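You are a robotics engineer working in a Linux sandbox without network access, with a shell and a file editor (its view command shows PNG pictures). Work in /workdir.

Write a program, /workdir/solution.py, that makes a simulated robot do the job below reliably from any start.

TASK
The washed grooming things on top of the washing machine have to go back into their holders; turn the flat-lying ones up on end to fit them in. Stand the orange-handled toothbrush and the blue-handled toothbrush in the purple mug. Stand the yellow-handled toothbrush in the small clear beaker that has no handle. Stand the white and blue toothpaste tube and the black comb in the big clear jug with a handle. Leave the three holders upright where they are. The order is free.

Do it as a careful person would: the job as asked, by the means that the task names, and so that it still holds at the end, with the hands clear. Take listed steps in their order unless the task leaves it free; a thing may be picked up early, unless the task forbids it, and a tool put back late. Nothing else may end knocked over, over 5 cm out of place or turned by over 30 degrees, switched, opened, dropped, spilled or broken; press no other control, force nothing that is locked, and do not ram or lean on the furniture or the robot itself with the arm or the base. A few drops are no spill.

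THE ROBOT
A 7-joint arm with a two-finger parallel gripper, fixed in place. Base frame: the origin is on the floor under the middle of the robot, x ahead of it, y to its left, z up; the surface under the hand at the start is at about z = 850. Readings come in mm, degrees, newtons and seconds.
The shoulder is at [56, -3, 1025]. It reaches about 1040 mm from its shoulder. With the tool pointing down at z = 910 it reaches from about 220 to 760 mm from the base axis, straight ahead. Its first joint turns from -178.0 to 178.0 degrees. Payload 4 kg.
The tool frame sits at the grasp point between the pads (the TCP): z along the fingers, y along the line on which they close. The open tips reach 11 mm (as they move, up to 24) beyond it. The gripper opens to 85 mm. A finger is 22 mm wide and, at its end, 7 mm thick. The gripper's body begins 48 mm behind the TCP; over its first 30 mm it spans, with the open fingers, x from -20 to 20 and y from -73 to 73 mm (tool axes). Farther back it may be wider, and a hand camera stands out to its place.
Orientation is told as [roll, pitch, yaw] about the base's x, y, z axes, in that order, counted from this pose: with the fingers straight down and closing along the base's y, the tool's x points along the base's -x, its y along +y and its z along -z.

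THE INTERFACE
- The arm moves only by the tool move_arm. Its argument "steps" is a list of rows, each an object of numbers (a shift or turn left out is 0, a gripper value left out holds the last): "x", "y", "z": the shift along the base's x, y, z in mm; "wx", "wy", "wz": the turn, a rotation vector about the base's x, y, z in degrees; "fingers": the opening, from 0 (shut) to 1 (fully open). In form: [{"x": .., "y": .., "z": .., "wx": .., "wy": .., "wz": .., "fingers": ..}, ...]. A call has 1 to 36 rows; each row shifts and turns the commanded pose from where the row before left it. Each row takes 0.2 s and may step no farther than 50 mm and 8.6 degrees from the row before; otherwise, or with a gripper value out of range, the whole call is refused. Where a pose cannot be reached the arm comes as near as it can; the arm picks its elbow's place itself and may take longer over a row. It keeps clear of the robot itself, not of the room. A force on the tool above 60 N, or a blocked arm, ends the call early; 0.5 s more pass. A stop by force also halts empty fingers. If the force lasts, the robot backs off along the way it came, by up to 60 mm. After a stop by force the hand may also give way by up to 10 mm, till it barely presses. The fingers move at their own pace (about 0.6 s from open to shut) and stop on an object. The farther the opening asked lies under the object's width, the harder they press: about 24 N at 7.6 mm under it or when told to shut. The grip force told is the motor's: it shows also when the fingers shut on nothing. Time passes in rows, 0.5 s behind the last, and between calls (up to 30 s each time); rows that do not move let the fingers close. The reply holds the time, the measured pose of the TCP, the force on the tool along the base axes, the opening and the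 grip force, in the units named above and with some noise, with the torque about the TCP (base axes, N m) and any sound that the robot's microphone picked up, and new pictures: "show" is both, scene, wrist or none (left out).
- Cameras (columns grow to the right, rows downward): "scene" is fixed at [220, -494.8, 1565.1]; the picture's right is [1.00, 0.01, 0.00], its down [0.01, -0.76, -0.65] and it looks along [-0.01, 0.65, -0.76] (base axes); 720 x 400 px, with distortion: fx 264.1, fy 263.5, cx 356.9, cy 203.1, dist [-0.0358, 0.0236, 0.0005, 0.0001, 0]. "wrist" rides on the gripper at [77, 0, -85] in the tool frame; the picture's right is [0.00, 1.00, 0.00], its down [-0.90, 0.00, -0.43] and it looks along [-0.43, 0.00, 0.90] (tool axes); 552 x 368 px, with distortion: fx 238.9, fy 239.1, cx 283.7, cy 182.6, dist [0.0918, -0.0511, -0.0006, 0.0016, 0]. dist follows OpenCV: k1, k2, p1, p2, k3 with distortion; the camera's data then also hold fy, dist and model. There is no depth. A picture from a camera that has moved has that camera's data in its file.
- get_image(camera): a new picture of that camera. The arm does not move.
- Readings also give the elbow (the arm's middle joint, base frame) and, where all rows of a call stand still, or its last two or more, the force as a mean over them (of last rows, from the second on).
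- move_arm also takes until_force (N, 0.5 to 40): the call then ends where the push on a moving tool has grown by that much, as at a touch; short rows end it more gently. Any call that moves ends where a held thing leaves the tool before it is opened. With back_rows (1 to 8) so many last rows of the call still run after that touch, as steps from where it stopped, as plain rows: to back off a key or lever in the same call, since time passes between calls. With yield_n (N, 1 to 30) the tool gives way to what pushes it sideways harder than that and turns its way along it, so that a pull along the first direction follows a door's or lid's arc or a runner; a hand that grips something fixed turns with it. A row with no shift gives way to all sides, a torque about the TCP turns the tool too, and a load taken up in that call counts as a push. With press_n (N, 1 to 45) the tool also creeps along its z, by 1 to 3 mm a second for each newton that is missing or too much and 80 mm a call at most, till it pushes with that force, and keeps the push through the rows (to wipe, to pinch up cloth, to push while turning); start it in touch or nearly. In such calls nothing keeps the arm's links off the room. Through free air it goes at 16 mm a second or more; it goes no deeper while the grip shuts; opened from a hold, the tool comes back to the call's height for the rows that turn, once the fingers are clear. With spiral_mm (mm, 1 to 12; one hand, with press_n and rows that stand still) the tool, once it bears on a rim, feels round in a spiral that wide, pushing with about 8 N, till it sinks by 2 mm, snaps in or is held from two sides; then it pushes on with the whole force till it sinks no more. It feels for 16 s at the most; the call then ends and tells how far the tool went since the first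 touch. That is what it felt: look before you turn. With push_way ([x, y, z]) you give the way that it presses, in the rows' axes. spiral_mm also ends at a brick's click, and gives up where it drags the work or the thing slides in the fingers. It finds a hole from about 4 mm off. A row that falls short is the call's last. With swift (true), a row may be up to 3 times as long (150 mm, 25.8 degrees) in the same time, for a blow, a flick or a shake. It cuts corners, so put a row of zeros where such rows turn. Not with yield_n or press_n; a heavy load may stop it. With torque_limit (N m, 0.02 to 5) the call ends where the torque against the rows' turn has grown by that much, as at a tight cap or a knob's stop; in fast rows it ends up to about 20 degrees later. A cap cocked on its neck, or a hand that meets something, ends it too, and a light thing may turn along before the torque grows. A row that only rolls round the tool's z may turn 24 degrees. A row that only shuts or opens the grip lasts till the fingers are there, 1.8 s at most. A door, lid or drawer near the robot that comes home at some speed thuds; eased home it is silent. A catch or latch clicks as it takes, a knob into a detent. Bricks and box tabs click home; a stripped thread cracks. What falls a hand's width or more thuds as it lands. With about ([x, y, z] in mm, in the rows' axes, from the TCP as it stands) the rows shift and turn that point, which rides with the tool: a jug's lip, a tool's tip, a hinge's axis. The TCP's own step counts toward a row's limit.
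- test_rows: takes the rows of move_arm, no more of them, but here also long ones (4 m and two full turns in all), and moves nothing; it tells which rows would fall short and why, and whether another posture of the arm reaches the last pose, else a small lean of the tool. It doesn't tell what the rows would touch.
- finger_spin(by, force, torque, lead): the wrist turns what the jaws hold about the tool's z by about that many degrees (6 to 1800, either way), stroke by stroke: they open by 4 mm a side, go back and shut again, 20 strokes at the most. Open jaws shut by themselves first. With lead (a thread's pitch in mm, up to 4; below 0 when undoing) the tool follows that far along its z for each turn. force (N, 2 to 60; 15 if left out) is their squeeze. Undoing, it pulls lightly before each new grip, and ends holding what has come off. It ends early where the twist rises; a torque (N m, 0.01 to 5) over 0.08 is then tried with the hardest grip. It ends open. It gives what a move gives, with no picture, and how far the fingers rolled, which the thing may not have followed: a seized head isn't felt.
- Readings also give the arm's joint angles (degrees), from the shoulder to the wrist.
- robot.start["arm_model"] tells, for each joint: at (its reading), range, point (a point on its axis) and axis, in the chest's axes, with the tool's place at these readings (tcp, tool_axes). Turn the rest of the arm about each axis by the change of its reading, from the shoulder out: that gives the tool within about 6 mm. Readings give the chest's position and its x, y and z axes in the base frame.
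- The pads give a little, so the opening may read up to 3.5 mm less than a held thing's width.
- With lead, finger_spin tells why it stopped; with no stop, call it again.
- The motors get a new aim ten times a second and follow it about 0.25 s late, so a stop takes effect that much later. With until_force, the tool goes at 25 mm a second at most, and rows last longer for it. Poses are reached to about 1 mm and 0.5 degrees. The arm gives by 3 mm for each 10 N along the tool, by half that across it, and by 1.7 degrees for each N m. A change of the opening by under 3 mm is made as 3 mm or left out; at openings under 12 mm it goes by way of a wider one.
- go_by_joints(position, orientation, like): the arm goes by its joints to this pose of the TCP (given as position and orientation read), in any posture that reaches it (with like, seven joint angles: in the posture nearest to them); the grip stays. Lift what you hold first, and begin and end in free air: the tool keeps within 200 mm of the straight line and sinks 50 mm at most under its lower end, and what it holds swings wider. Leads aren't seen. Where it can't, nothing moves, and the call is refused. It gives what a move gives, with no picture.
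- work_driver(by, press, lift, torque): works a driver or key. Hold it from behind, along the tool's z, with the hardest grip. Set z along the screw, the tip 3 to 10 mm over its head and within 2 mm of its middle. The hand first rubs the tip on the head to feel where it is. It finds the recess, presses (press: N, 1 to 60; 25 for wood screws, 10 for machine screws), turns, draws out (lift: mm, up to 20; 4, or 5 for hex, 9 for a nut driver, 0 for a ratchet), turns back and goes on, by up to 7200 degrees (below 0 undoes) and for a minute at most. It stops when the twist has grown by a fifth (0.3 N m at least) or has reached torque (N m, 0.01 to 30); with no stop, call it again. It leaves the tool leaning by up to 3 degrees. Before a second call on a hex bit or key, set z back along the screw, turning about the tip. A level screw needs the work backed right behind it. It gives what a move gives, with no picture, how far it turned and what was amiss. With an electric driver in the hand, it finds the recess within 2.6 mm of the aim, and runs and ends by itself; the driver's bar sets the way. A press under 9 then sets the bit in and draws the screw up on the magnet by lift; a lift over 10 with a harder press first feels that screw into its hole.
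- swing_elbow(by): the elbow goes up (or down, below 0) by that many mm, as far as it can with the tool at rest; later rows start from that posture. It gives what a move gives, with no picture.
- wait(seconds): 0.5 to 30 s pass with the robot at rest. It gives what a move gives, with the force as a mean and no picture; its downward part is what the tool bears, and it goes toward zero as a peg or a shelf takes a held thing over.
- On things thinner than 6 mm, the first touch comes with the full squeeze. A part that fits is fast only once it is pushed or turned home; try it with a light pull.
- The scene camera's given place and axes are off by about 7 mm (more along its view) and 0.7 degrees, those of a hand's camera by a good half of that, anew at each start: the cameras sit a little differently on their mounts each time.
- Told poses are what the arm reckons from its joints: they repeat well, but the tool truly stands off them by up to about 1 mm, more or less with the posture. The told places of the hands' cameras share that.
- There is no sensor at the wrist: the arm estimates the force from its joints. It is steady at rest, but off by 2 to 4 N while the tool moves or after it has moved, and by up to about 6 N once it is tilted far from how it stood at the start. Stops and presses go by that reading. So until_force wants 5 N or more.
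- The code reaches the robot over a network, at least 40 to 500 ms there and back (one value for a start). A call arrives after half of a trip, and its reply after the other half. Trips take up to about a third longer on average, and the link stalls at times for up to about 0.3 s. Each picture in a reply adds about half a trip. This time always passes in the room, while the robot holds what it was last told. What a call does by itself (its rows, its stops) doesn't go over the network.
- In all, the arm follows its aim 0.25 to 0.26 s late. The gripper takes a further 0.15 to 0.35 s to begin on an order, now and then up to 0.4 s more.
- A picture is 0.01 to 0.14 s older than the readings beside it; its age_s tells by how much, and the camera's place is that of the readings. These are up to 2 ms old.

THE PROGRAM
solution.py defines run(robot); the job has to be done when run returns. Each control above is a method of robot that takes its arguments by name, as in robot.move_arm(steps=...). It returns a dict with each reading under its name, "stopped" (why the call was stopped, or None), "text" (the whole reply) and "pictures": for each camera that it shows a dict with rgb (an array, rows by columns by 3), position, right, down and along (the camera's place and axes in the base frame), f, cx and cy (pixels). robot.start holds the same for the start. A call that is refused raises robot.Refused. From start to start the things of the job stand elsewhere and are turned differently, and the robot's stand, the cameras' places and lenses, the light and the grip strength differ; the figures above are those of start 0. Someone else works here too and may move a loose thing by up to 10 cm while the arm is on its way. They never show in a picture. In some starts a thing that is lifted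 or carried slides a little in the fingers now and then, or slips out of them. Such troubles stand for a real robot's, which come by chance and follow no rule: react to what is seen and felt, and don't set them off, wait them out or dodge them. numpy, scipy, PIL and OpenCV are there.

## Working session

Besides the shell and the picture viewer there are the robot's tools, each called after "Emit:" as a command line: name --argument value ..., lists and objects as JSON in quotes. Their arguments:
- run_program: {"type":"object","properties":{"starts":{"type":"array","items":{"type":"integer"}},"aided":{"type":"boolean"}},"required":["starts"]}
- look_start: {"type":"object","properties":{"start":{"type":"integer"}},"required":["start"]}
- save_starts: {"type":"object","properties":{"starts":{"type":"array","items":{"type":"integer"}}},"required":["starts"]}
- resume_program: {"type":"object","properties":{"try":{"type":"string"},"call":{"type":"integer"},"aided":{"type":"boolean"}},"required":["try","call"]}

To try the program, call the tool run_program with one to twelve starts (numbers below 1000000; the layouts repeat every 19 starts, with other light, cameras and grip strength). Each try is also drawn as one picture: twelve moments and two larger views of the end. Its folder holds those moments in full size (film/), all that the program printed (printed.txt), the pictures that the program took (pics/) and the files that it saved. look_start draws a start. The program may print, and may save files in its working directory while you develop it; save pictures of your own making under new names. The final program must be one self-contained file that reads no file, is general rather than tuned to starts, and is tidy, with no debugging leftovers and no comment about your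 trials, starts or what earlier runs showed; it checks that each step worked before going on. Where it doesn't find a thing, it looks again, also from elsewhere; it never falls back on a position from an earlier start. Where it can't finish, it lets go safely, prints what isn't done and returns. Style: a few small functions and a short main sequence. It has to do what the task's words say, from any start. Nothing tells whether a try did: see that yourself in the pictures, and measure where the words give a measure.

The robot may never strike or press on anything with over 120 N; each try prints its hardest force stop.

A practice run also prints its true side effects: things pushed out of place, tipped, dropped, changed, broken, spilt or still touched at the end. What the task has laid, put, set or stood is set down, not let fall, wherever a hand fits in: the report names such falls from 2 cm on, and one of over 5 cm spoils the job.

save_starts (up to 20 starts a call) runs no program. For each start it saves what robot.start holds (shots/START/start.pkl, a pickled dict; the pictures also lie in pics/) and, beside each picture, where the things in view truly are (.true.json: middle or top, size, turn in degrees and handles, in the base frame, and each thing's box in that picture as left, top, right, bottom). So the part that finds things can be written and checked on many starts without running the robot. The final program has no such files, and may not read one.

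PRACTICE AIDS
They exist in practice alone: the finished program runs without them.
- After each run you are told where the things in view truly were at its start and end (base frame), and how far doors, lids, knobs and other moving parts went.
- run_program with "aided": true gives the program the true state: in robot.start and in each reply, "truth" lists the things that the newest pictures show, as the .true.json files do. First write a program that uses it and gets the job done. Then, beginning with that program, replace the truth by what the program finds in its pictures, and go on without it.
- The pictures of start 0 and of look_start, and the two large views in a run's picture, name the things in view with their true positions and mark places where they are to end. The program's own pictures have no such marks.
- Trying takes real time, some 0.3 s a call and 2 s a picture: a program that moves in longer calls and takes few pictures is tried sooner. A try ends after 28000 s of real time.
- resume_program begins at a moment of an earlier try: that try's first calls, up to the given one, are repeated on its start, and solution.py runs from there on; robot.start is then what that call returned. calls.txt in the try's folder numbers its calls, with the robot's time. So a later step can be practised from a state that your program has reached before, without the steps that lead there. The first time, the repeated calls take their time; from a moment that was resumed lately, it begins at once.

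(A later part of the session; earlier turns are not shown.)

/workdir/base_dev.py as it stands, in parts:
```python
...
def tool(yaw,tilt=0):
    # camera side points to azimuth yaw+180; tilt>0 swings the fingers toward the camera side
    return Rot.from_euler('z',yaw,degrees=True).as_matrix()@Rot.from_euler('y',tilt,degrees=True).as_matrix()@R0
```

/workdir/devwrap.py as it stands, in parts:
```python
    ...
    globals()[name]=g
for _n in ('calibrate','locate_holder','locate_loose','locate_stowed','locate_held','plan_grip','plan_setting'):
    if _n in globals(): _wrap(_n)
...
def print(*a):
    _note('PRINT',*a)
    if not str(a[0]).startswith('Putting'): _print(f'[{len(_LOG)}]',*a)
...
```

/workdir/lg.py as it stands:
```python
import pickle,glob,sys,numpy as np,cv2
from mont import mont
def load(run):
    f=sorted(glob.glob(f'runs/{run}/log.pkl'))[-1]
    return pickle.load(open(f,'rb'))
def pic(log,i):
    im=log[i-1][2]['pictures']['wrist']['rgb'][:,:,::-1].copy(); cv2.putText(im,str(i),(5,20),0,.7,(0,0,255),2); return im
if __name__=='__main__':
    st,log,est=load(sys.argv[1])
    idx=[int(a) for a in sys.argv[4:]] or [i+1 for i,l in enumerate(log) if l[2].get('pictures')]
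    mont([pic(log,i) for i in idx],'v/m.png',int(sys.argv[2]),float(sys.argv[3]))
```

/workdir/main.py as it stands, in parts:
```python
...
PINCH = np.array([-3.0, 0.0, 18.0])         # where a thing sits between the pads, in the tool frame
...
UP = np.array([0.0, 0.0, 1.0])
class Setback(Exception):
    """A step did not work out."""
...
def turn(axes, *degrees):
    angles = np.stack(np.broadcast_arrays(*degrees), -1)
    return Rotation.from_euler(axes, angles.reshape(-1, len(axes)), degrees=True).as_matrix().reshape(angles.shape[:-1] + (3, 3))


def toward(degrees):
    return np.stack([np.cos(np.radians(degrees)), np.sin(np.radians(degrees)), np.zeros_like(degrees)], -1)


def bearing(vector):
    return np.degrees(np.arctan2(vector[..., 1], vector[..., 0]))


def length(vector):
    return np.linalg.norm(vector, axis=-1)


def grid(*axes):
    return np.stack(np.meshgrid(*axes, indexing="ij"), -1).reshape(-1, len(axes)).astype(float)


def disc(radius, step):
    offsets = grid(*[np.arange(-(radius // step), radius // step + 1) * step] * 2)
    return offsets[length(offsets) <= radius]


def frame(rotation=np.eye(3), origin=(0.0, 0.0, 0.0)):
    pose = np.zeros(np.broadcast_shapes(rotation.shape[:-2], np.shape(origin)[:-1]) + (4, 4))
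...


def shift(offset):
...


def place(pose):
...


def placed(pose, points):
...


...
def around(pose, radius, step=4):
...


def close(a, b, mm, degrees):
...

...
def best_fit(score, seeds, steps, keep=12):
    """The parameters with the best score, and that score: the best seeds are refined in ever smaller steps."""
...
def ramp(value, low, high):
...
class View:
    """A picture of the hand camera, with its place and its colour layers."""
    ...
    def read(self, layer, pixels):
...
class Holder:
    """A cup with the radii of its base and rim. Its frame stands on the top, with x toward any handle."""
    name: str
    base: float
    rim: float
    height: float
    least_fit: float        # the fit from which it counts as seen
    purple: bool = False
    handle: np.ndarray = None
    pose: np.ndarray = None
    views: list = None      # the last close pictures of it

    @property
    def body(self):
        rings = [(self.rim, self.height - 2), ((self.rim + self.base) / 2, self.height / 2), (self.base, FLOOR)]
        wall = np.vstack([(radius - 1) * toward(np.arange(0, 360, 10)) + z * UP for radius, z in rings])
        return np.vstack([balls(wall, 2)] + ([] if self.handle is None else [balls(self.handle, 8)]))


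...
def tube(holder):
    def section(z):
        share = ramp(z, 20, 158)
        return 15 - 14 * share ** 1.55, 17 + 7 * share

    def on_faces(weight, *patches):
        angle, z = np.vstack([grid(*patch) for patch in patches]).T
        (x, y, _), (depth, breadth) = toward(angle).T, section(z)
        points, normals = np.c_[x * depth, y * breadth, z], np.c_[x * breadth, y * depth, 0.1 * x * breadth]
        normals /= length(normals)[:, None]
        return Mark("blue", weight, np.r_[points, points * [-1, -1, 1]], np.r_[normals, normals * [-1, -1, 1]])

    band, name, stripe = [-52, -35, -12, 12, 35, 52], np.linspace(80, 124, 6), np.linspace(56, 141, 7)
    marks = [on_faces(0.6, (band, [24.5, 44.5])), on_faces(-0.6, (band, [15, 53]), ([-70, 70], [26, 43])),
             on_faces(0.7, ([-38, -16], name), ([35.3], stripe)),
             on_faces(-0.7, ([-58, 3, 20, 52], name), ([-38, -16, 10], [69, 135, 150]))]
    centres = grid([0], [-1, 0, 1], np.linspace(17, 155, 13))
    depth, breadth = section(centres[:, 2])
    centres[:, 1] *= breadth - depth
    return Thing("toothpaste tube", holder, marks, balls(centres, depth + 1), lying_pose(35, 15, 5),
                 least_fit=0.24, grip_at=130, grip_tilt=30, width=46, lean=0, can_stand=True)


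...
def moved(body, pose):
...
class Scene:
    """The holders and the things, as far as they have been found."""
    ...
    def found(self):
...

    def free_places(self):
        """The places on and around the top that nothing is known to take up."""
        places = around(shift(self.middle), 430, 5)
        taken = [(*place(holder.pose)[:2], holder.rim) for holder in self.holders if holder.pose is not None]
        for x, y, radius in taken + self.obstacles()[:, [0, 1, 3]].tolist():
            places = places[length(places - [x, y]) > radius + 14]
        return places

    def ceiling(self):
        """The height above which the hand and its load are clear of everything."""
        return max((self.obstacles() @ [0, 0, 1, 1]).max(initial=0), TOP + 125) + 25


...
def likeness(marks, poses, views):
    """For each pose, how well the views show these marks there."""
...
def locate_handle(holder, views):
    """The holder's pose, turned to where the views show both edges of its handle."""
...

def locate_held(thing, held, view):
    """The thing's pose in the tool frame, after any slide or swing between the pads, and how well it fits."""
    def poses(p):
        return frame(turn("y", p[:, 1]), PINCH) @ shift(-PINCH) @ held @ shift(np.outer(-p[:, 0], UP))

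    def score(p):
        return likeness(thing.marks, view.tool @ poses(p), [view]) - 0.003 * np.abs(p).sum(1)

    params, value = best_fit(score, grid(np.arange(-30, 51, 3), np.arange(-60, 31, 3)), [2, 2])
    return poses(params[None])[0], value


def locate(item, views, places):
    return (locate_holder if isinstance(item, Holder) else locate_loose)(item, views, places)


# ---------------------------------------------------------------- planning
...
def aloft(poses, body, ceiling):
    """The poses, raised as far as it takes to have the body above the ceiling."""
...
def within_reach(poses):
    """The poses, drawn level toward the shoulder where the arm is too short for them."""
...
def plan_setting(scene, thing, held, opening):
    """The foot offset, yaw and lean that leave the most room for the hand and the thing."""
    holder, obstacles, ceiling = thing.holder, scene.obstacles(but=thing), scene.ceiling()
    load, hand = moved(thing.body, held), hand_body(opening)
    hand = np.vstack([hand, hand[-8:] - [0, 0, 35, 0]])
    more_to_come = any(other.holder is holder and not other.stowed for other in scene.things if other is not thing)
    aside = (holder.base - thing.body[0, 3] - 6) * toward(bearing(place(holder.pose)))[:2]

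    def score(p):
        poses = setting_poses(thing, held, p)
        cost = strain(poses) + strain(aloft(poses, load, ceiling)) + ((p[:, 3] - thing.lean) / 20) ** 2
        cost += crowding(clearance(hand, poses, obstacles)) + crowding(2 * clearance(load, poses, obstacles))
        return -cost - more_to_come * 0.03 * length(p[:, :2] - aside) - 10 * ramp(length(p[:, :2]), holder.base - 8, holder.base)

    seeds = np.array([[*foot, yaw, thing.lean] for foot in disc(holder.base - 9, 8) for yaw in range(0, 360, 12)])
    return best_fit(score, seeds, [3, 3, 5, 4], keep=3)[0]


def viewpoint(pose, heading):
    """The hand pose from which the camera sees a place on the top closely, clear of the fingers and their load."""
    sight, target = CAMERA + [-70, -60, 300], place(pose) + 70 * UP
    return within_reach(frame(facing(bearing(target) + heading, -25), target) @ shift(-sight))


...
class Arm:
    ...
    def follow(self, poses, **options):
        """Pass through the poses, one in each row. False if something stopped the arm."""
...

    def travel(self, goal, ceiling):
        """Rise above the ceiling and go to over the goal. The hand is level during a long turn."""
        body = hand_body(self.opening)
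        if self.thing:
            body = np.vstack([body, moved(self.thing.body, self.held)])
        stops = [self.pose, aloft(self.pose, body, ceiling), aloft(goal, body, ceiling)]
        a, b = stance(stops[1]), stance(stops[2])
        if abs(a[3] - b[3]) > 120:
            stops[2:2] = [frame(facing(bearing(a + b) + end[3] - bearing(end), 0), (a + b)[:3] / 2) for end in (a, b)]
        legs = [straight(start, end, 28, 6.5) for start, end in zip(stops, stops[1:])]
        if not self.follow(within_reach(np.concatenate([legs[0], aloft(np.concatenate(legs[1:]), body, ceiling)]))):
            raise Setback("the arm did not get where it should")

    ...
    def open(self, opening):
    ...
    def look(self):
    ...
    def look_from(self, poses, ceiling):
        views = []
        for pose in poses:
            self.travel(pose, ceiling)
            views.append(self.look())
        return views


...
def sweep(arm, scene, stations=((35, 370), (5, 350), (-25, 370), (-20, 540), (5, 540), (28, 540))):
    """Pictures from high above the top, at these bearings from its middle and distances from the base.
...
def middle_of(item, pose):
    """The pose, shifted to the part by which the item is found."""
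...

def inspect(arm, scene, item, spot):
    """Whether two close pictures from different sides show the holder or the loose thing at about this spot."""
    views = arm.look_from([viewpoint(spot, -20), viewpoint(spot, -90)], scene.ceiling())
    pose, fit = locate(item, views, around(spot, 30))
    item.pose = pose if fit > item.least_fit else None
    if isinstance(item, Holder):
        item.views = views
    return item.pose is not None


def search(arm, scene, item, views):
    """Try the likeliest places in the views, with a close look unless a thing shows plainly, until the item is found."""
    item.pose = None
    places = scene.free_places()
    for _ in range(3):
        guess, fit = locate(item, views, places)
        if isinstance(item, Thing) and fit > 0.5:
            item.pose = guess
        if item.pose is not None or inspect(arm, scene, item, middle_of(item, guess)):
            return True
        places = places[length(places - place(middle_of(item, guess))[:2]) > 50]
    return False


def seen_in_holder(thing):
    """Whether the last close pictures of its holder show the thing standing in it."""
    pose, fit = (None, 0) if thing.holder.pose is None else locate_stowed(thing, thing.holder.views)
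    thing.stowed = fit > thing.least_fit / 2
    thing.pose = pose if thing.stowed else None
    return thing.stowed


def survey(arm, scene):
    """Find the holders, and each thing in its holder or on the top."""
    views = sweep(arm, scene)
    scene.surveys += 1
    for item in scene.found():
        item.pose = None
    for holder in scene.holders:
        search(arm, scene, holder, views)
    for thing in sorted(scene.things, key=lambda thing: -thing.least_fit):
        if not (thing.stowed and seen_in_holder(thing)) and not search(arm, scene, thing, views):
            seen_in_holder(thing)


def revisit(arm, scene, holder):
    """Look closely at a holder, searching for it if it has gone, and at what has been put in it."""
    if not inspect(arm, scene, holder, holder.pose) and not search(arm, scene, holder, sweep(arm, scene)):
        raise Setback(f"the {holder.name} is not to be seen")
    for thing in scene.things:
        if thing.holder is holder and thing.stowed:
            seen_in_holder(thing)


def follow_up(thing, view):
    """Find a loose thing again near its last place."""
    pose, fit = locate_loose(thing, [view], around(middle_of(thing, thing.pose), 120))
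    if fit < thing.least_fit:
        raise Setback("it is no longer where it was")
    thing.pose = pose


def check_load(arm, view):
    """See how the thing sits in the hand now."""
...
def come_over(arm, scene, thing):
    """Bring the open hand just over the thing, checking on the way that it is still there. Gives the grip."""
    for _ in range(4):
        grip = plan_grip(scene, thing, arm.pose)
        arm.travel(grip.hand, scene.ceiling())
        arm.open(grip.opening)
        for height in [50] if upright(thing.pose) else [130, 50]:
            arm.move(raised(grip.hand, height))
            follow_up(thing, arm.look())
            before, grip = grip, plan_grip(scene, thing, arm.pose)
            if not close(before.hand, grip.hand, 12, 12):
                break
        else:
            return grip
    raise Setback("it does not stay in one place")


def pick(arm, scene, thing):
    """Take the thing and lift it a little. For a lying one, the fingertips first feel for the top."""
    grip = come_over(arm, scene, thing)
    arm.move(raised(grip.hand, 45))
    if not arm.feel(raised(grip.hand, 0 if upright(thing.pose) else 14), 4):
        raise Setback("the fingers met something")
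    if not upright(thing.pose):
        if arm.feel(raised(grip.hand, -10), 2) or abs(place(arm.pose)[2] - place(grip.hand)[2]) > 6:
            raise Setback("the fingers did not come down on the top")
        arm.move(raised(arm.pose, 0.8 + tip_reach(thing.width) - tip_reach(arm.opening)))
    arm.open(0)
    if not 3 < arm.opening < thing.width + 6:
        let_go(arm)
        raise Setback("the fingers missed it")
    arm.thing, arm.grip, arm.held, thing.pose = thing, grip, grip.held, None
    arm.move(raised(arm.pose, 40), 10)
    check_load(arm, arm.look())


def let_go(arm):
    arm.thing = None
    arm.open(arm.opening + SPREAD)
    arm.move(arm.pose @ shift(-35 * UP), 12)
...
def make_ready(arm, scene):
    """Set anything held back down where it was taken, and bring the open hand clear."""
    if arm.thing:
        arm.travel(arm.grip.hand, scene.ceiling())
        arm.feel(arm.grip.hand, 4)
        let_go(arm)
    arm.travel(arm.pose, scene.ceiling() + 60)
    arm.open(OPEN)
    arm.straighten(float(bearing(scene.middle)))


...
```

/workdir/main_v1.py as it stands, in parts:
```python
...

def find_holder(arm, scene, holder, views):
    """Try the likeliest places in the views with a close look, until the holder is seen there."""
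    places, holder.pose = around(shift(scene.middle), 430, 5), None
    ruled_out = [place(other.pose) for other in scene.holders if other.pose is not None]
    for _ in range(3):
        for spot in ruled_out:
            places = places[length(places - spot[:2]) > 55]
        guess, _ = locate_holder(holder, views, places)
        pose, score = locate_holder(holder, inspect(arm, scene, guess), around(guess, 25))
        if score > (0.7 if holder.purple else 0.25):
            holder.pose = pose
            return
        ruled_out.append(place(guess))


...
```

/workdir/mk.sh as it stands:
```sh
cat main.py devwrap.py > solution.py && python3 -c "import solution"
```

View /workdir/v/m.png

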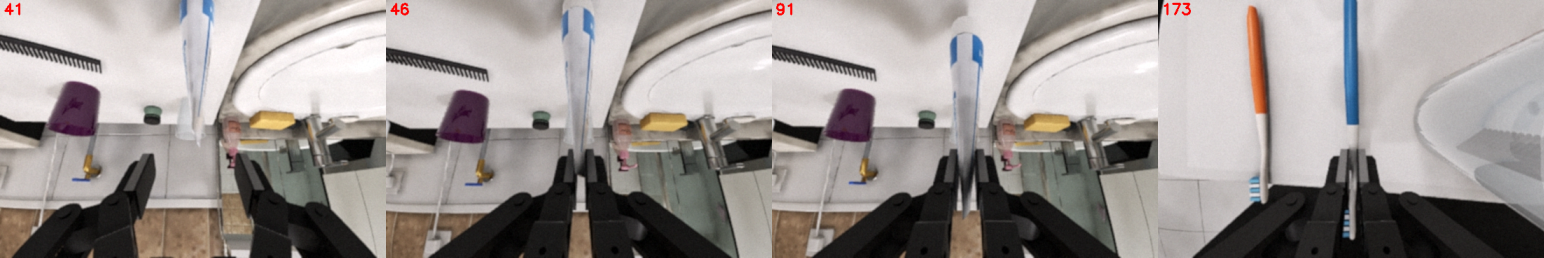

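```bash
cd /workdir && python3 - <<'EOF'
s=open('main.py').read()
def rep(a,b,n=1):
    global s
    assert s.count(a)>=1,a
    s=s.replace(a,b)
a=s.index('def locate_held'); b=s.index('def locate(item')
s=s[:a]+'''def locate_held(thing, held, view):
    """The thing's pose in the tool frame, after any slide or swing between the pads, and how well it fits.

    A swing toward or away from the camera is hard to see, and counts only where it fits clearly better.
    """
    def poses(p):
        return frame(turn("y", p[:, 1]), PINCH) @ frame(turn("z", p[:, 2]), -PINCH) @ held @ shift(np.outer(-p[:, 0], UP))

    def score(p):
        return likeness(thing.marks, view.tool @ poses(p), [view]) - 0.13 * ramp(abs(p[:, 1]), 0, 4) - abs(p) @ [0.002, 0.001, 0.01]

    params, fit = best_fit(score, grid(np.arange(-15, 46, 3), np.arange(-75, 16, 3), [-4, -2, 0, 2, 4]), [2, 2, 1])
    return poses(params[None])[0], fit


'''+s[b:]
a=s.index('    def free_places'); b=s.index('    def ceiling')
s=s[:a]+'''    def free_places(self, item, spot, radius):
        """The places around a spot, clear of the robot, that nothing but the item is known to take up."""
        places, taken = place(spot)[:2] + disc(radius, 5), [[0, 0, 0, 310]]
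        for other in self.found():
            if other is not item and isinstance(other, Holder):
                taken.append([*place(other.pose), other.rim])
            elif other is not item and not other.stowed:
                taken.extend(moved(other.body, other.pose))
        for x, y, _, size in taken:
            places = places[length(places - [x, y]) > size + 14]
        return np.vstack([place(spot)[:2], places])

'''+s[b:]
rep('CAMERA + [-70, -60, 300]','CAMERA + [-70, 60, 300]')
rep('''    def travel(self, goal, ceiling):
        """Rise above the ceiling and go to over the goal. The hand is level during a long turn."""''','''    def travel(self, goal, ceiling, roughly=False):
        """Rise above the ceiling and go to over the goal. The hand is level during a long turn."""''')
rep('''        if not self.follow(within_reach(np.concatenate([legs[0], aloft(np.concatenate(legs[1:]), body, ceiling)]))):
''','''        path = np.concatenate([legs[0], aloft(np.concatenate(legs[1:]), body, ceiling)])
        if not self.follow(within_reach(path)) and not roughly:
''')
rep('''            self.travel(pose, ceiling)
''','''            self.travel(pose, ceiling, roughly=True)
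''')
rep('arm.travel(arm.pose, scene.ceiling() + 60)','arm.travel(arm.pose, scene.ceiling() + 60, roughly=True)')
a=s.index('def inspect'); b=s.index('def seen_in_holder')
s=s[:a]+'''def inspect(arm, scene, item, spot):
    """Whether two close pictures from different sides show the holder or the loose thing at about this spot."""
    item.views = arm.look_from([viewpoint(spot, -20), viewpoint(spot, -90)], scene.ceiling())
    pose, fit = locate(item, item.views, scene.free_places(item, spot, 30))
    item.pose = pose if fit > item.least_fit else None
    return item.pose is not None


def search(arm, scene, item, views):
    """Try the likeliest places in the views, with a close look unless a thing shows plainly, until the item is found."""
    item.pose, places = None, scene.free_places(item, shift(scene.middle), 430)
    for _ in range(3):
        guess, fit = locate(item, views, places)
        if isinstance(item, Thing) and fit > 0.5:
            item.pose = guess
        if item.pose is not None or inspect(arm, scene, item, middle_of(item, guess)):
            return True
        places = places[length(places - place(middle_of(item, guess))[:2]) > 50]
    return False


def find_holder(arm, scene, holder, views):
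    if search(arm, scene, holder, views) and holder.handle is not None:
        holder.pose = locate_handle(holder, views + holder.views)


'''+s[b:]
rep('''        search(arm, scene, holder, views)
    for thing in sorted''','''        find_holder(arm, scene, holder, views)
    for thing in sorted''')
rep('''    """Look closely at a holder, searching for it if it has gone, and at what has been put in it."""
    if not inspect(arm, scene, holder, holder.pose) and not search(arm, scene, holder, sweep(arm, scene)):
        raise Setback(f"the {holder.name} is not to be seen")
''','''    """Look closely at a holder, searching for it if it has been moved, and at what has been put in it."""
    before = holder.pose
    if inspect(arm, scene, holder, before) and length(place(holder.pose) - place(before)) < 10:
        holder.pose = frame(before[:3, :3], place(holder.pose))
    else:
        find_holder(arm, scene, holder, sweep(arm, scene))
    if holder.pose is None:
        raise Setback(f"the {holder.name} is not to be seen")
''')
rep('''def follow_up(thing, view):''','''def follow_up(scene, thing, view):''')
rep('''around(middle_of(thing, thing.pose), 120))
    if fit < thing.least_fit:''','''scene.free_places(thing, middle_of(thing, thing.pose), 120))
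    if fit < 0.8 * thing.least_fit:''')
rep('follow_up(thing, arm.look())','follow_up(scene, thing, arm.look())')
rep('''    pose: np.ndarray = None
    stowed: bool = False''','''    pose: np.ndarray = None
    views: list = None
    stowed: bool = False''')
rep('least_fit=0.24','least_fit=0.32')
rep('''    aside = (holder.base - thing.body[0, 3] - 6) * toward(bearing(place(holder.pose)))[:2]
''','''    room = holder.base - thing.body[0, 3] - 8
    aside = room * toward(bearing(place(holder.pose)))[:2]
''')
rep('10 * ramp(length(p[:, :2]), holder.base - 8, holder.base)','10 * ramp(length(p[:, :2]), room, room + 20)')
rep('disc(holder.base - 9, 8)','disc(room, 6)')
open('main.py','w').write(s)
d=open('devwrap.py').read()
d=d.replace("'locate_holder',","'locate_holder','locate_handle',")
open('devwrap.py','w').write(d)
EOF
sh mk.sh
cat > t5.py <<'EOF'
from main import *
import lg,sys
np.set_printoptions(suppress=True,precision=1)
NM={'comb':'comb','toothpaste tube':'mint paste tube'}
for run in sys.argv[1:]:
    st,log,est=lg.load(run)
    m=[e[3] for e in est if e[1]=='calibrate'][0]
    sc=Scene(640*toward(0.)); T={t.name:t for t in sc.things}; out=[]
    for k,fn,who,r in est:
        if fn=='plan_grip': held=r[1]
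        if fn=='locate_held':
            th=T[who[0]]; v=View(log[k-1][2],m); mid={'comb':80,'toothpaste tube':79}.get(th.name,92)
            h,f=locate_held(th,held,v)
            t=min([t for t in log[k-1][2]['truth'] if t['name']==NM.get(th.name,'toothbrush')],key=lambda t:length(place(v.tool)-t['centre']),default=None)
            e=(placed(v.tool@h,[[0,0,mid]])[0]-t['centre'])@v.tool[:3,:3]
            out.append(f"{k} {th.name[:4]} d{place(h)-place(held)} e{e} {f:.2f}")
    print('\n'.join(out))
EOF
python3 t5.py 008_start0 008_start1
```

```text
46 toot d[19.3 -4.5 19.4] e[-0.4 -0.4  6.4] 0.33
91 toot d[-1.4 -1.8 -1.4] e[-1.3 -0.4 -1.5] 0.40
144 comb d[0.3 0.5 0.2] e[-1.   1.1 -2.7] 0.63
146 comb d[-0.1 -0.3  0.3] e[-1.8  1.1 -2.3] 0.62
149 comb d[-0.  -0.3 -0. ] e[-1.8  0.1 -2.7] 0.40
173 blue d[-0.9  0.  -0.3] e[-0.6  4.5 -0.4] 0.77
175 blue d[ 0.1 -0.   0. ] e[-0.3  4.6  0.6] 0.70
178 blue d[ 0.6 -0.   0.2] e[0.5 4.8 0.2] 0.70
202 oran d[ 1.8 -0.   1. ] e[0.5 4.3 0.6] 0.73
204 oran d[ 1.8 -0.   1. ] e[0.5 4.8 0.9] 0.79
207 oran d[ 3.3 -0.8  1.9] e[1.4 4.6 0.8] 0.75
231 yell d[2.  0.  1.2] e[1.1 5.  0.4] 0.70
233 yell d[ 2.5 -0.6  1.4] e[1.6 4.2 1.1] 0.70
236 yell d[ 2.7 -0.8  1.6] e[1.6 4.5 1.5] 0.64
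42 toot d[-1.   2.1 -1. ] e[ 1.   0.5 -4.2] 0.57
44 toot d[-2.7 -0.2 -2.4] e[-0.7  0.2 -5.3] 0.46
47 toot d[-3.2 -1.5 -1.5] e[-1.  -0.3 -4.7] 0.48
71 comb d[-0.4  1.6 -0.3] e[1.2 0.6 0.1] 0.67
73 comb d[-2.4 -0.3 -2. ] e[-0.3  0.2 -0.8] 0.54
81 comb d[-1.5 -5.5 -1.1] e[ 1.2 -1.1 -0.5] 0.44
105 blue d[0.2 0.  0.1] e[0.9 4.1 1.2] 0.81
107 blue d[0.2 0.  0.1] e[1.6 4.5 1.1] 0.74
114 blue d[-1.5 -0.  -0.6] e[-0.7  4.9  0.2] 0.73
138 oran d[1.  0.  0.6] e[1.8 4.  1.7] 0.79
140 oran d[1.2 0.  0.7] e[2.  4.4 2.1] 0.80
143 oran d[ 4.8 -1.   2.8] e[3.7 4.3 2.9] 0.74
167 yell d[2.9 0.1 1.7] e[2.8 4.1 2.2] 0.71
169 yell d[-1.  -1.6 -0.6] e[-0.5  4.1 -2.5] 0.57
172 yell d[-1.2 -2.3 -0.7] e[ 0.   4.6 -2.7] 0.53
```

```bash
cd /workdir && python3 - <<'EOF'
s=open('main.py').read()
def rep(a,b,n=1):
    global s
    assert s.count(a)>=1,a
    s=s.replace(a,b)
rep('''    check_load(arm, arm.look())


def let_go''','''    check_load(arm, arm.look())
    if not close(arm.held, grip.held, 15, 15):
        raise Setback("it slid in the fingers")


def let_go''')
rep('''        arm.travel(arm.grip.hand, scene.ceiling())
        arm.feel''','''        if not close(arm.pose, arm.grip.hand, 50, 5):
            arm.travel(arm.grip.hand, scene.ceiling())
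        arm.feel''')
open('main.py','w').write(s)
EOF
sh mk.sh
```

```text
(no output)
```

Emit:
run_program --starts '[2,3,4,5,6,7]' --aided true

```text
start 2: the program ran to its end; ended at 1128 s after 414 calls; force stops 0; side effects: none; picture: runs/009_start2/film.png
truly, at the start (base frame, mm): toothbrush middle [454.0, 71.0, 856.0], turned 67.0 degrees; purple tooth mug middle [559.0, 422.0, 894.0], turned -159.0 degrees; toothbrush middle [523.0, 128.0, 856.0], turned 67.0 degrees; mint paste tube middle [325.0, 542.0, 929.0], turned -174.0 degrees; measuring jug middle [696.0, 267.0, 913.0], turned -46.0 degrees; comb middle [565.0, 188.0, 852.0], turned -49.0 degrees; toothbrush middle [321.0, 260.0, 856.0], turned 67.0 degrees; rinsing beaker middle [250.0, 469.0, 893.0], turned 116.0 degrees
truly, at the end (base frame, mm): toothbrush middle [579.0, 402.0, 940.0], turned -20.0 degrees; purple tooth mug middle [559.0, 422.0, 894.0], turned -159.0 degrees; toothbrush middle [585.0, 416.0, 937.0], turned 2.0 degrees; mint paste tube middle [721.0, 256.0, 933.0], turned 161.0 degrees; measuring jug middle [696.0, 267.0, 913.0], turned -46.0 degrees; comb middle [705.0, 244.0, 933.0], turned -111.0 degrees; toothbrush middle [276.0, 473.0, 939.0], turned 26.0 degrees; rinsing beaker middle [250.0, 469.0, 893.0], turned 116.0 degrees; hair wax jar lid middle [474.0, 544.0, 883.0], turned -45.0 degrees
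truly, parts that move: washing machine soap drawer slides from 0 (shut) to 160 (open) mm: 0 at the start, 0 to 0 on the way, 0 at the end; washing machine programme dial turns from 0 (shut) to 300 (open) degrees: 0 at the start, 0 to 0 on the way, 0 at the end; washer tap lever turns from 0 (shut) to 90 (open) degrees: 90 at the start, 90 to 90 on the way, 90 at the end; hand soap bottle pump slides from 0 (shut) to 13 (open) mm: -0 at the start, -0 to -0 on the way, -0 at the end; ultrasonic cleaner lid turns from 0 (shut) to 100 (open) degrees: -0 at the start, -0 to -0 on the way, -0 at the end; ultrasonic cleaner start button slides from 0 (shut) to 3 (open) mm: -0 at the start, -0 to -0 on the way, -0 at the end
[414] Not done: the toothpaste tube is not standing in the jug.

start 3: the program ran to its end; ended at 1325 s after 478 calls; force stops 0; side effects: none; picture: runs/009_start3/film.png
truly, at the start (base frame, mm): toothbrush middle [489.0, 35.0, 856.0], turned 67.0 degrees; purple tooth mug middle [558.0, 347.0, 894.0], turned 98.0 degrees; toothbrush middle [558.0, 93.0, 856.0], turned 67.0 degrees; mint paste tube middle [425.0, 514.0, 929.0], turned -33.0 degrees; measuring jug middle [662.0, 155.0, 913.0], turned 74.0 degrees; comb middle [474.0, 304.0, 852.0], turned -45.0 degrees; toothbrush middle [357.0, 224.0, 856.0], turned 67.0 degrees; rinsing beaker middle [294.0, 461.0, 893.0], turned 16.0 degrees
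truly, at the end (base frame, mm): toothbrush middle [565.0, 320.0, 940.0], turned -56.0 degrees; purple tooth mug middle [558.0, 347.0, 894.0], turned 98.0 degrees; toothbrush middle [576.0, 328.0, 936.0], turned -28.0 degrees; mint paste tube middle [680.0, 174.0, 933.0], turned -33.0 degrees; measuring jug middle [662.0, 154.0, 913.0], turned 76.0 degrees; comb middle [660.0, 169.0, 933.0], turned -125.0 degrees; toothbrush middle [319.0, 463.0, 939.0], turned 10.0 degrees; rinsing beaker middle [294.0, 461.0, 893.0], turned 16.0 degrees
truly, parts that move: washing machine soap drawer slides from 0 (shut) to 160 (open) mm: 0 at the start, 0 to 0 on the way, 0 at the end; washing machine programme dial turns from 0 (shut) to 300 (open) degrees: 0 at the start, 0 to 0 on the way, 0 at the end; washer tap lever turns from 0 (shut) to 90 (open) degrees: 90 at the start, 90 to 90 on the way, 90 at the end; hand soap bottle pump slides from 0 (shut) to 13 (open) mm: -0 at the start, -0 to -0 on the way, -0 at the end; ultrasonic cleaner lid turns from 0 (shut) to 100 (open) degrees: -0 at the start, -0 to -0 on the way, -0 at the end; ultrasonic cleaner start button slides from 0 (shut) to 3 (open) mm: -0 at the start, -0 to -0 on the way, -0 at the end
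[478] Not done: the toothpaste tube is not standing in the jug.

start 4: the program ran to its end; ended at 1195 s after 496 calls; force stops 0; side effects: black comb on the floor; picture: runs/009_start4/film.png
truly, at the start (base frame, mm): toothbrush middle [524.0, 71.0, 856.0], turned 67.0 degrees; purple tooth mug middle [489.0, 616.0, 894.0], turned 173.0 degrees; toothbrush middle [593.0, 128.0, 856.0], turned 67.0 degrees; mint paste tube middle [366.0, 533.0, 929.0], turned 160.0 degrees; measuring jug middle [664.0, 346.0, 913.0], turned -132.0 degrees; comb middle [456.0, 304.0, 852.0], turned 135.0 degrees; toothbrush middle [392.0, 260.0, 856.0], turned 67.0 degrees; rinsing beaker middle [218.0, 405.0, 893.0], turned 114.0 degrees
truly, at the end (base frame, mm): toothbrush middle [513.0, 605.0, 938.0], turned 0.0 degrees; purple tooth mug middle [489.0, 616.0, 894.0], turned 173.0 degrees; toothbrush middle [514.0, 620.0, 937.0], turned 10.0 degrees; mint paste tube middle [653.0, 332.0, 933.0], turned 154.0 degrees; measuring jug middle [664.0, 346.0, 913.0], turned -132.0 degrees; toothbrush middle [244.0, 408.0, 939.0], turned 24.0 degrees; rinsing beaker middle [219.0, 405.0, 893.0], turned 114.0 degrees
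truly, parts that move: washing machine programme dial turns from 0 (shut) to 300 (open) degrees: 0 at the start, 0 to 0 on the way, 0 at the end; washing machine soap drawer slides from 0 (shut) to 160 (open) mm: 0 at the start, 0 to 0 on the way, 0 at the end; hand soap bottle pump slides from 0 (shut) to 13 (open) mm: -0 at the start, -0 to -0 on the way, -0 at the end; washer tap lever turns from 0 (shut) to 90 (open) degrees: 90 at the start, 90 to 90 on the way, 90 at the end; ultrasonic cleaner lid turns from 0 (shut) to 100 (open) degrees: -0 at the start, -0 to -0 on the way, -0 at the end
[103] Setback: it slipped out of the fingers.
[290] Setback: the arm did not get where it should.
[291] Setback: the arm did not get where it should.
[496] Not done: the comb is not standing in the jug.

start 5: the program ran to its end; ended at 1157 s after 426 calls; force stops 0; side effects: none; picture: runs/009_start5/film.png
truly, at the start (base frame, mm): toothbrush middle [454.0, 71.0, 856.0], turned 68.0 degrees; purple tooth mug middle [363.0, 339.0, 894.0], turned 144.0 degrees; toothbrush middle [523.0, 129.0, 856.0], turned 68.0 degrees; mint paste tube middle [553.0, 521.0, 929.0], turned 60.0 degrees; measuring jug middle [618.0, 349.0, 913.0], turned 148.0 degrees; comb middle [318.0, 495.0, 852.0], turned 121.0 degrees; toothbrush middle [321.0, 260.0, 856.0], turned 68.0 degrees; rinsing beaker middle [218.0, 463.0, 893.0], turned 52.0 degrees; hair wax jar lid middle [474.0, 545.0, 883.0], turned -45.0 degrees; washing machine programme dial middle [222.0, 166.0, 760.0], turned to 0.0 degrees (shut 0.0, open 300.0); hair wax jar middle [474.0, 545.0, 867.0], turned -45.0 degrees
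truly, at the end (base frame, mm): toothbrush middle [372.0, 313.0, 938.0], turned -54.0 degrees; purple tooth mug middle [363.0, 339.0, 894.0], turned 144.0 degrees; toothbrush middle [384.0, 322.0, 938.0], turned -25.0 degrees; mint paste tube middle [599.0, 359.0, 933.0], turned -24.0 degrees; measuring jug middle [611.0, 344.0, 913.0], turned 145.0 degrees; comb middle [585.0, 349.0, 933.0], turned -116.0 degrees; toothbrush middle [242.0, 472.0, 939.0], turned 33.0 degrees; rinsing beaker middle [219.0, 463.0, 893.0], turned 51.0 degrees; hair wax jar lid middle [474.0, 545.0, 883.0], turned -45.0 degrees
truly, parts that move: washing machine programme dial turns from 0 (shut) to 300 (open) degrees: 0 at the start, 0 to 0 on the way, 0 at the end; washing machine soap drawer slides from 0 (shut) to 160 (open) mm: 0 at the start, 0 to 0 on the way, 0 at the end; washer tap lever turns from 0 (shut) to 90 (open) degrees: 90 at the start, 90 to 90 on the way, 90 at the end; hand soap bottle pump slides from 0 (shut) to 13 (open) mm: -0 at the start, -0 to -0 on the way, -0 at the end; ultrasonic cleaner lid turns from 0 (shut) to 100 (open) degrees: -0 at the start, -0 to -0 on the way, -0 at the end
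[426] Not done: the toothpaste tube is not standing in the jug.

start 6: the program ran to its end; ended at 1840 s after 662 calls; force stops 0; side effects: yellow toothbrush on the floor; mint paste on the floor; picture: runs/009_start6/film.png
truly, at the start (base frame, mm): toothbrush middle [454.0, 71.0, 856.0], turned 67.0 degrees; purple tooth mug middle [560.0, 491.0, 894.0], turned -52.0 degrees; toothbrush middle [523.0, 128.0, 856.0], turned 67.0 degrees; mint paste tube middle [288.0, 533.0, 929.0], turned -61.0 degrees; measuring jug middle [744.0, 287.0, 913.0], turned -49.0 degrees; comb middle [396.0, 265.0, 852.0], turned 136.0 degrees; toothbrush middle [321.0, 260.0, 856.0], turned 67.0 degrees; rinsing beaker middle [339.0, 590.0, 893.0], turned 136.0 degrees; mouthwash bottle cap middle [601.0, -134.0, 1051.0], turned -45.0 degrees; mouthwash bottle middle [601.0, -134.0, 974.0], turned -45.0 degrees; cold cream jar lid middle [686.0, -64.0, 939.0], turned -35.0 degrees; cold cream jar middle [686.0, -64.0, 916.0], turned -35.0 degrees
truly, at the end (base frame, mm): toothbrush middle [583.0, 478.0, 939.0], turned -18.0 degrees; purple tooth mug middle [560.0, 491.0, 894.0], turned -52.0 degrees; toothbrush middle [585.0, 492.0, 937.0], turned 1.0 degrees; measuring jug middle [744.0, 287.0, 913.0], turned -49.0 degrees; comb middle [790.0, 264.0, 933.0], turned 166.0 degrees; rinsing beaker middle [339.0, 590.0, 893.0], turned 136.0 degrees; mouthwash bottle middle [601.0, -134.0, 974.0], turned -45.0 degrees; cold cream jar lid middle [686.0, -64.0, 939.0], turned -35.0 degrees
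truly, parts that move: washing machine programme dial turns from 0 (shut) to 300 (open) degrees: 0 at the start, 0 to 0 on the way, 0 at the end; washer tap lever turns from 0 (shut) to 90 (open) degrees: 90 at the start, 90 to 90 on the way, 90 at the end; hand soap bottle pump slides from 0 (shut) to 13 (open) mm: -0 at the start, -0 to -0 on the way, -0 at the end; ultrasonic cleaner lid turns from 0 (shut) to 100 (open) degrees: -0 at the start, -0 to -0 on the way, -0 at the end; ultrasonic cleaner start button slides from 0 (shut) to 3 (open) mm: -0 at the start, -0 to -0 on the way, -0 at the end; washing machine soap drawer slides from 0 (shut) to 160 (open) mm: 0 at the start, 0 to 0 on the way, 0 at the end
[44] Setback: it slipped out of the fingers.
[137] Setback: it does not go in.
[337] Setback: it is not to be seen in the beaker.
[662] Not done: the toothpaste tube is not standing in the jug.
[662] Not done: the yellow toothbrush is not standing in the beaker.

start 7: the program ran to its end; ended at 1317 s after 503 calls; force stops 0; side effects: none; picture: runs/009_start7/film.png
truly, at the start (base frame, mm): toothbrush middle [454.0, 71.0, 856.0], turned 68.0 degrees; purple tooth mug middle [561.0, 439.0, 894.0], turned 157.0 degrees; toothbrush middle [523.0, 129.0, 856.0], turned 68.0 degrees; mint paste tube middle [220.0, 451.0, 929.0], turned -121.0 degrees; measuring jug middle [617.0, 278.0, 913.0], turned -106.0 degrees; comb middle [383.0, 503.0, 852.0], turned -53.0 degrees; toothbrush middle [321.0, 260.0, 856.0], turned 68.0 degrees; rinsing beaker middle [474.0, 347.0, 893.0], turned 157.0 degrees; washing machine programme dial middle [222.0, 166.0, 760.0], turned to 0.0 degrees (shut 0.0, open 300.0); hair wax jar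 lid middle [474.0, 545.0, 883.0], turned -45.0 degrees
truly, at the end (base frame, mm): toothbrush middle [581.0, 420.0, 939.0], turned -18.0 degrees; purple tooth mug middle [561.0, 439.0, 894.0], turned 157.0 degrees; toothbrush middle [586.0, 433.0, 937.0], turned -5.0 degrees; mint paste tube middle [620.0, 253.0, 933.0], turned -106.0 degrees; measuring jug middle [617.0, 278.0, 913.0], turned -106.0 degrees; comb middle [602.0, 257.0, 933.0], turned -15.0 degrees; toothbrush middle [498.0, 339.0, 939.0], turned -4.0 degrees; rinsing beaker middle [474.0, 347.0, 893.0], turned 157.0 degrees; hair wax jar lid middle [474.0, 545.0, 883.0], turned -45.0 degrees
truly, parts that move: washing machine programme dial turns from 0 (shut) to 300 (open) degrees: 0 at the start, 0 to 0 on the way, 0 at the end; washing machine soap drawer slides from 0 (shut) to 160 (open) mm: 0 at the start, 0 to 0 on the way, 0 at the end; washer tap lever turns from 0 (shut) to 90 (open) degrees: 90 at the start, 90 to 90 on the way, 90 at the end; hand soap bottle pump slides from 0 (shut) to 13 (open) mm: -0 at the start, -0 to -0 on the way, -0 at the end; ultrasonic cleaner lid turns from 0 (shut) to 100 (open) degrees: -0 at the start, -0 to -0 on the way, -0 at the end; washing machine power button slides from 0 (shut) to 3 (open) mm: -0 at the start, -0 to -0 on the way, -0 at the end; washing machine start button slides from 0 (shut) to 3 (open) mm: -0 at the start, -0 to -0 on the way, -0 at the end
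[102] Setback: the arm did not get where it should.
[503] Not done: the toothpaste tube is not standing in the jug.
```

```bash
cd /workdir; python3 tr.py 009_start4 92 107 | cut -c1-140; echo; python3 tr.py 009_start6 36 47 | cut -c1-140; echo; python3 tr.py 009_start6 84 140 | cut -c1-140
```

```text
92 mv 12 t 213.7 [ 504.1 318.3 1176. -61.1 -25. ] F [2.5, 1.1, -1.0] w 32.8 
92     TRUE comb [508, 312, 1102] y119 t78
93 holder jug <[648.4 324.6 850. ] z-az 0 lean 0 x-az 0> 0.34 
93 handle jug <[648.4 324.6 850. ] z-az 0 lean 0 x-az 48> 
93 stowed tube <[656.9 328.9 854. ] z-az -173 lean 2 x-az 73> 0.19 
93 plan_setting comb [ -7.2 -24.1 72.7 6.5] 
94 mv 23 t 222.9 [ 533.4 283.3 1179.8 -180.8 -0.1] F [1.4, 1.5, -1.6] w 32.8 
94     TRUE comb [557, 283, 1110] y-1 t53
95 mv 23 t 228.2 [ 638.8 293.5 1183. -287.3 -43.6] F [-2.0, 1.2, 2.8] w 32.8 
95     TRUE comb [649, 327, 1115] y73 t100
96 mv 2 t 229.2 [ 639.1 293.3 1140. -287.3 -43.6] F [-2.0, 0.0, 2.7] w 32.8 
96     TRUE comb [649, 327, 1072] y73 t100
97 held comb <[ 57.6 0.3 118.2] z-az -180 lean 145 x-az 0> 0.46 
98 mv 26 t 236.1 [ 549.8 278.7 1164.9 -171. -0. ] F [1.2, 1.3, 0.4] w 32.8 
98     TRUE comb [571, 282, 1092] y9 t57
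99 mv 26 t 242.2 [ 545.5 312. 1168.4 -28.1 -25. ] F [0.4, -0.3, -0.5] w 32.8 
99     TRUE comb [555, 306, 1093] y154 t82
100 held comb <[ 64.7 -0.8 135.3] z-az 179 lean 147 x-az -0> 0.46 
100 holder jug <[651.1 331.2 850. ] z-az 0 lean 0 x-az 0> 0.32 
100 plan_setting comb [ -9.9 -20.7 63.9 3. ] 
101 mv 26 t 250.2 [ 533.2 270.8 1186.4 -165.3 -0. ] F [0.8, 1.2, 0.2] w 32.8 
101     TRUE comb [552, 276, 1112] y15 t59
102 mv 25 t 256.0 [ 632.4 293.2 1187.3 -296.3 -30.3] F [-0.1, -0.1, 0.4] w 32.8 
102     TRUE comb [647, 323, 1113] y64 t100
103 mv 2 t 257.2 [ 632.2 293.2 1143.7 -296.2 -30.3] F [-0.7, 1.3, 0.4] w 0.0 stopped in row 2: the held thing left the tool; the commanded p
103 PRINT Setback: it slipped out of the fingers.
103     TRUE tube [650, 322, 934] y153 t8; comb [737, 246, 947] y-68 t66
104 mv 2 t 258.2 [ 632.2 293.3 1143.7 -296.3 -30.2] F [-0.6, 1.3, 0.5] w 0.0 
104     TRUE tube [655, 334, 933] y154 t2; comb [736, 86, 7] y46 t163
105 mv 1 t 259.7 [ 632.2 293.3 1143.8 -296.3 -30.2] F [-0.6, 1.2, 0.4] w 85.3 
106 go_by_joints 0 t 274.0 [ 370.2 219.6 1200.3 -9.6 -0.2] F [0.9, 0.7, -1.3] w 85.3 
107 mv 9 t 276.4 [ 192.1 315.2 1189.4 14.1 -12. ] F [1.2, -0.2, 0.9] w 85.3 

36 mv 1 t 126.5 [ 297.8 521.7 1046.4 -241.8 -45. ] F [1.1, -1.3, -1.3] w 60.5 
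37 mv 1 t 127.5 [ 296.5 522.3 1038.4 -241.8 -45. ] F [1.5, -1.6, -2.1] w 60.2 
38 loose tube <[292.1 532.3 850. ] z-az 0 lean 0 x-az -153> 0.36 
38 plan_grip tube hand [ 295.9 524.8 988.5 -243. -45. ] held [ 91.9 -0. 103.9] open 60 
39 mv 1 t 131.1 [ 296.2 524.5 1033. -242.8 -45. ] F [0.4, -2.2, -1.5] w 60.2 
40 mv 12 t 134.1 [ 296.2 524.7 988.6 -243.3 -44.8] F [1.6, -2.5, -0.4] w 60.2 
41 mv 1 t 135.8 [ 296.3 524.6 988.4 -243.3 -44.8] F [1.9, -2.1, -0.3] w 12.5 
41     TRUE tube [290, 534, 929] y-60 t2
42 mv 5 t 137.4 [ 296.2 525.2 1029.2 -243.2 -44.9] F [1.6, -1.2, -2.2] w 12.5 
42     TRUE tube [290, 534, 970] y-60 t2
43 held tube <[ 89.1 0.2 101.1] z-az -180 lean 135 x-az 90> 0.31 
44 mv 29 t 140.5 [ 340.7 492.4 1132.6 -248.5 -33.8] F [2.0, -0.3, 0.4] w 0.0 stopped in row 7: the held thing left the tool; the commanded p
44 PRINT Setback: it slipped out of the fingers.
44     TRUE tube [68, 546, 655] y-81 t104
45 mv 2 t 141.6 [ 340.5 492.5 1132.9 -248.6 -33.9] F [1.6, -0.4, 0.3] w 0.0 
45     TRUE tube [-261, -145, 45] y-130 t106
46 mv 1 t 143.2 [ 340.5 492.5 1132.9 -248.6 -33.9] F [1.7, -0.4, 0.4] w 85.1 
46     TRUE tube [-295, -124, 12] y149 t95
47 go_by_joints 0 t 155.8 [ 401.9 152.8 1199.9 -19.1 -0. ] F [-0.3, 1.5, 1.1] w 85.1 

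84 mv 13 t 282.0 [ 601.4 -66.3 1118.2 -23.7 -25.2] F [-0.7, 0.5, -0.1] w 85.1 
86 mv 12 t 286.4 [ 644.2 40.6 1117.3 -93.7 -24.8] F [0.9, -1.1, 0.8] w 85.1 
87 loose tube <[670.6 -58.6 868.1] z-az -32 lean 95 x-az -32> 0.19 
87 loose tube <[915.8 42.2 850. ] z-az 0 lean 0 x-az 125> 0.10 
88 mv 13 t 301.8 [ 800.5 9.7 1118.4 -17.3 -25. ] F [0.3, 1.9, 1.6] w 85.1 
90 mv 12 t 305.8 [ 652.7 59.5 1118.7 -87.3 -24.9] F [0.9, 0.7, 1.3] w 85.1 
91 loose tube <[890.7 49.3 850. ] z-az 0 lean 0 x-az 123> 0.08 
91 stowed tube <[767.8 232.5 854. ] z-az 27 lean 15 x-az 35> 0.01 
91 PRINT Putting the comb in the jug.
91 plan_grip comb hand [443.5 216.5 876.1 -45. 40. ] held [ 94.1 -0. 109.7] open 54 
92 mv 13 t 313.9 [ 443.8 216.9 1014.3 -45. 39.8] F [1.2, -0.7, 0.3] w 85.1 
93 mv 1 t 315.1 [ 444.1 216.6 1013.7 -45.1 40. ] F [0.9, -1.6, -0.2] w 54.4 
94 mv 1 t 315.9 [ 443.2 216.7 1006.1 -45.1 40.1] F [1.8, -1.6, 0.7] w 54.4 
95 loose comb <[339.5 319.3 852.5] z-az -45 lean 90 x-az 135> 0.53 
95 plan_grip comb hand [440.9 219. 876.1 -44.7 40. ] held [ 94.1 -0. 109.7] open 54 
96 mv 4 t 318.9 [440.8 218.6 925.1 -44.5 40. ] F [1.3, -2.1, -0.5] w 54.4 
97 loose comb <[454.6 207.4 852.5] z-az 136 lean 90 x-az -44> 0.61 
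97 plan_grip comb hand [442.2 219.5 876.1 -44.3 40. ] held [ 94.1 -0. 109.7] open 54 
98 mv 1 t 321.4 [441.9 219.6 920.3 -44.6 40. ] F [1.5, -2.8, -0.2] w 54.4 
99 mv 8 t 323.7 [442.2 219.3 890.1 -44.1 40. ] F [1.7, -2.0, -0.9] w 54.4 
100 mv 13 t 326.9 [442.4 219.4 872.6 -44.1 39.9] F [1.5, -1.8, 1.1] w 54.4 stopped in row 13 as was asked; the commanded pose now lies on th
101 mv 1 t 327.7 [442.4 219.6 876.7 -44. 39.9] F [1.0, -2.4, -0.7] w 54.4 
102 mv 1 t 329.1 [442.2 219.4 876.4 -44.4 39.9] F [1.3, -2.7, -0.1] w 32.6 
103 mv 5 t 330.8 [442.3 218.8 917.3 -44.4 39.9] F [0.9, -1.5, -0.4] w 32.6 
103     TRUE comb [396, 265, 893] y135 t0
104 held comb <[ 94.7 0.7 110.2] z-az -180 lean 130 x-az 0> 0.51 
105 mv 15 t 335.5 [ 657. 269.7 1139.5 -35.8 -24.9] F [0.4, 0.9, -0.4] w 32.6 
105     TRUE comb [657, 269, 1068] y145 t72
106 held comb <[ 81.6 -0.4 101.4] z-az 180 lean 131 x-az -0> 0.46 
106 holder jug <[758.5 267.6 850. ] z-az 0 lean 0 x-az 0> 0.40 
106 plan_setting comb [ 9. -2.1 -11.2 5.5] 
107 mv 6 t 339.6 [ 757.3 267.5 1129.8 -11.3 -43.4] F [-0.8, 1.8, -1.2] w 32.6 
107     TRUE comb [781, 263, 1062] y17 t90
108 mv 1 t 340.4 [ 758.3 268.9 1124.7 -11.2 -44.1] F [0.0, 2.6, 0.4] w 32.6 
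108     TRUE comb [782, 264, 1057] y-24 t91
109 held comb <[ 81.5 -1.6 103.5] z-az 179 lean 132 x-az -1> 0.40 
110 mv 1 t 342.4 [ 758.5 269.3 1119.3 -11.3 -42.9] F [0.0, 1.7, 0.5] w 32.6 
110     TRUE comb [781, 265, 1052] y-180 t90
111 mv 27 t 348.2 [ 758.9 268.8 1004.1 -11.2 -42.9] F [-1.3, 2.0, 2.2] w 32.6 stopped in row 26 as was asked; the commanded pose now lies on
111     TRUE comb [781, 265, 934] y171 t89
112 mv 9 t 350.8 [ 674.5 208.5 1128.2 -0.3 -24.8] F [1.0, 1.1, -0.4] w 32.6 
112     TRUE comb [674, 209, 1055] y179 t71
114 mv 12 t 355.0 [ 583.2 255.3 1128.6 -70.7 -25. ] F [0.6, 1.6, 0.5] w 32.6 
114     TRUE comb [583, 256, 1055] y109 t71
115 holder jug <[760.1 267.1 850. ] z-az 0 lean 0 x-az 0> 0.50 
116 mv 7 t 358.2 [ 656.5 267.3 1128.6 -35.8 -25. ] F [0.2, 1.5, -0.1] w 32.6 
116     TRUE comb [656, 267, 1055] y144 t71
117 held comb <[ 83.5 -0.8 102.6] z-az 179 lean 131 x-az -1> 0.48 
117 holder jug <[758.6 267.3 850. ] z-az 0 lean 0 x-az 0> 0.37 
117 plan_setting comb [ 7.5 -2.6 -14.1 5.3] 
118 mv 6 t 361.9 [ 756.5 267.8 1132.9 -13.9 -43.9] F [0.0, 2.8, 0.5] w 32.6 
118     TRUE comb [779, 263, 1063] y-38 t90
119 mv 1 t 362.8 [ 757.7 268.1 1126.2 -14.3 -43.9] F [0.4, 2.8, 1.1] w 32.6 
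119     TRUE comb [780, 263, 1057] y-39 t90
120 held comb <[ 84.3 -1.8 103.6] z-az 179 lean 131 x-az -1> 0.43 
121 mv 1 t 364.7 [ 757. 269.1 1121.5 -14.3 -43.9] F [0.2, 2.3, 1.5] w 32.6 
121     TRUE comb [780, 263, 1052] y-19 t90
122 mv 27 t 370.8 [ 756.9 268.3 1003.5 -13.8 -44.6] F [0.1, 1.5, 0.6] w 32.6 stopped in row 27 as was asked; the commanded pose now lies on 
122     TRUE comb [779, 263, 934] y173 t90
123 mv 9 t 373.3 [ 673.7 208.6 1129.8 -0.4 -24.4] F [-1.8, 1.6, -0.3] w 32.6 
123     TRUE comb [672, 209, 1057] y180 t70
125 mv 12 t 377.3 [ 582.5 254.4 1129.9 -70.7 -24.9] F [0.4, 0.9, 1.4] w 32.6 
125     TRUE comb [582, 256, 1057] y110 t70
126 holder jug <[759.5 266.9 850. ] z-az 0 lean 0 x-az 0> 0.51 
127 mv 7 t 380.4 [ 655.6 267.4 1130. -36. -25.2] F [1.1, 1.8, -0.1] w 32.6 
127     TRUE comb [654, 268, 1057] y145 t71
128 held comb <[ 85.3 -0.6 102.3] z-az 180 lean 130 x-az -0> 0.51 
128 holder jug <[757.9 267.5 850. ] z-az 0 lean 0 x-az 0> 0.33 
128 plan_setting comb [ 11.2 -3.1 -12.9 4. ] 
129 mv 6 t 384.3 [ 757. 267.9 1132.7 -12.6 -45.8] F [0.8, 2.7, 0.5] w 32.6 
129     TRUE comb [781, 263, 1064] y-8 t91
130 mv 1 t 385.1 [ 757.2 267.7 1127.4 -12.7 -45.8] F [0.7, 2.9, 0.9] w 32.6 
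130     TRUE comb [781, 262, 1059] y-9 t91
131 held comb <[ 85.3 -1.8 102.3] z-az 179 lean 130 x-az -1> 0.47 
132 mv 1 t 387.1 [ 757.4 268.5 1120.3 -13.2 -46. ] F [0.1, 2.1, -1.4] w 32.6 
133 mv 27 t 393.0 [ 757.7 268.5 1002.7 -13.2 -46.4] F [-0.7, 2.6, 1.3] w 32.6 stopped in row 26 as was asked; the commanded pose now lies on
133     TRUE comb [782, 263, 934] y-12 t91
134 mv 9 t 395.4 [ 673.4 208.3 1130. -0.2 -24.7] F [0.1, 1.3, 0.4] w 32.6 
136 mv 12 t 399.5 [ 582.5 254.6 1128.8 -70.7 -25.2] F [-0.6, 0.7, 0.4] w 32.6 
136     TRUE comb [583, 252, 1054] y110 t74
137 holder jug <[760.1 267.3 850. ] z-az 0 lean 0 x-az 0> 0.49 
137 PRINT Setback: it does not go in.
138 mv 12 t 403.6 [ 442.4 219.2 1026.9 -44.5 40.4] F [1.7, -2.1, 0.0] w 32.6 
138     TRUE comb [395, 266, 994] y136 t8
139 mv 19 t 408.1 [442.8 219.7 950.7 -43.9 39.9] F [0.8, -2.7, -0.3] w 32.6 
139     TRUE comb [395, 266, 914] y136 t11
140 mv 19 t 412.5 [442.8 218.9 876.8 -44.4 39.8] F [1.2, -2.1, 2.5] w 32.6 
140     TRUE comb [394, 267, 853] y136 t0
```

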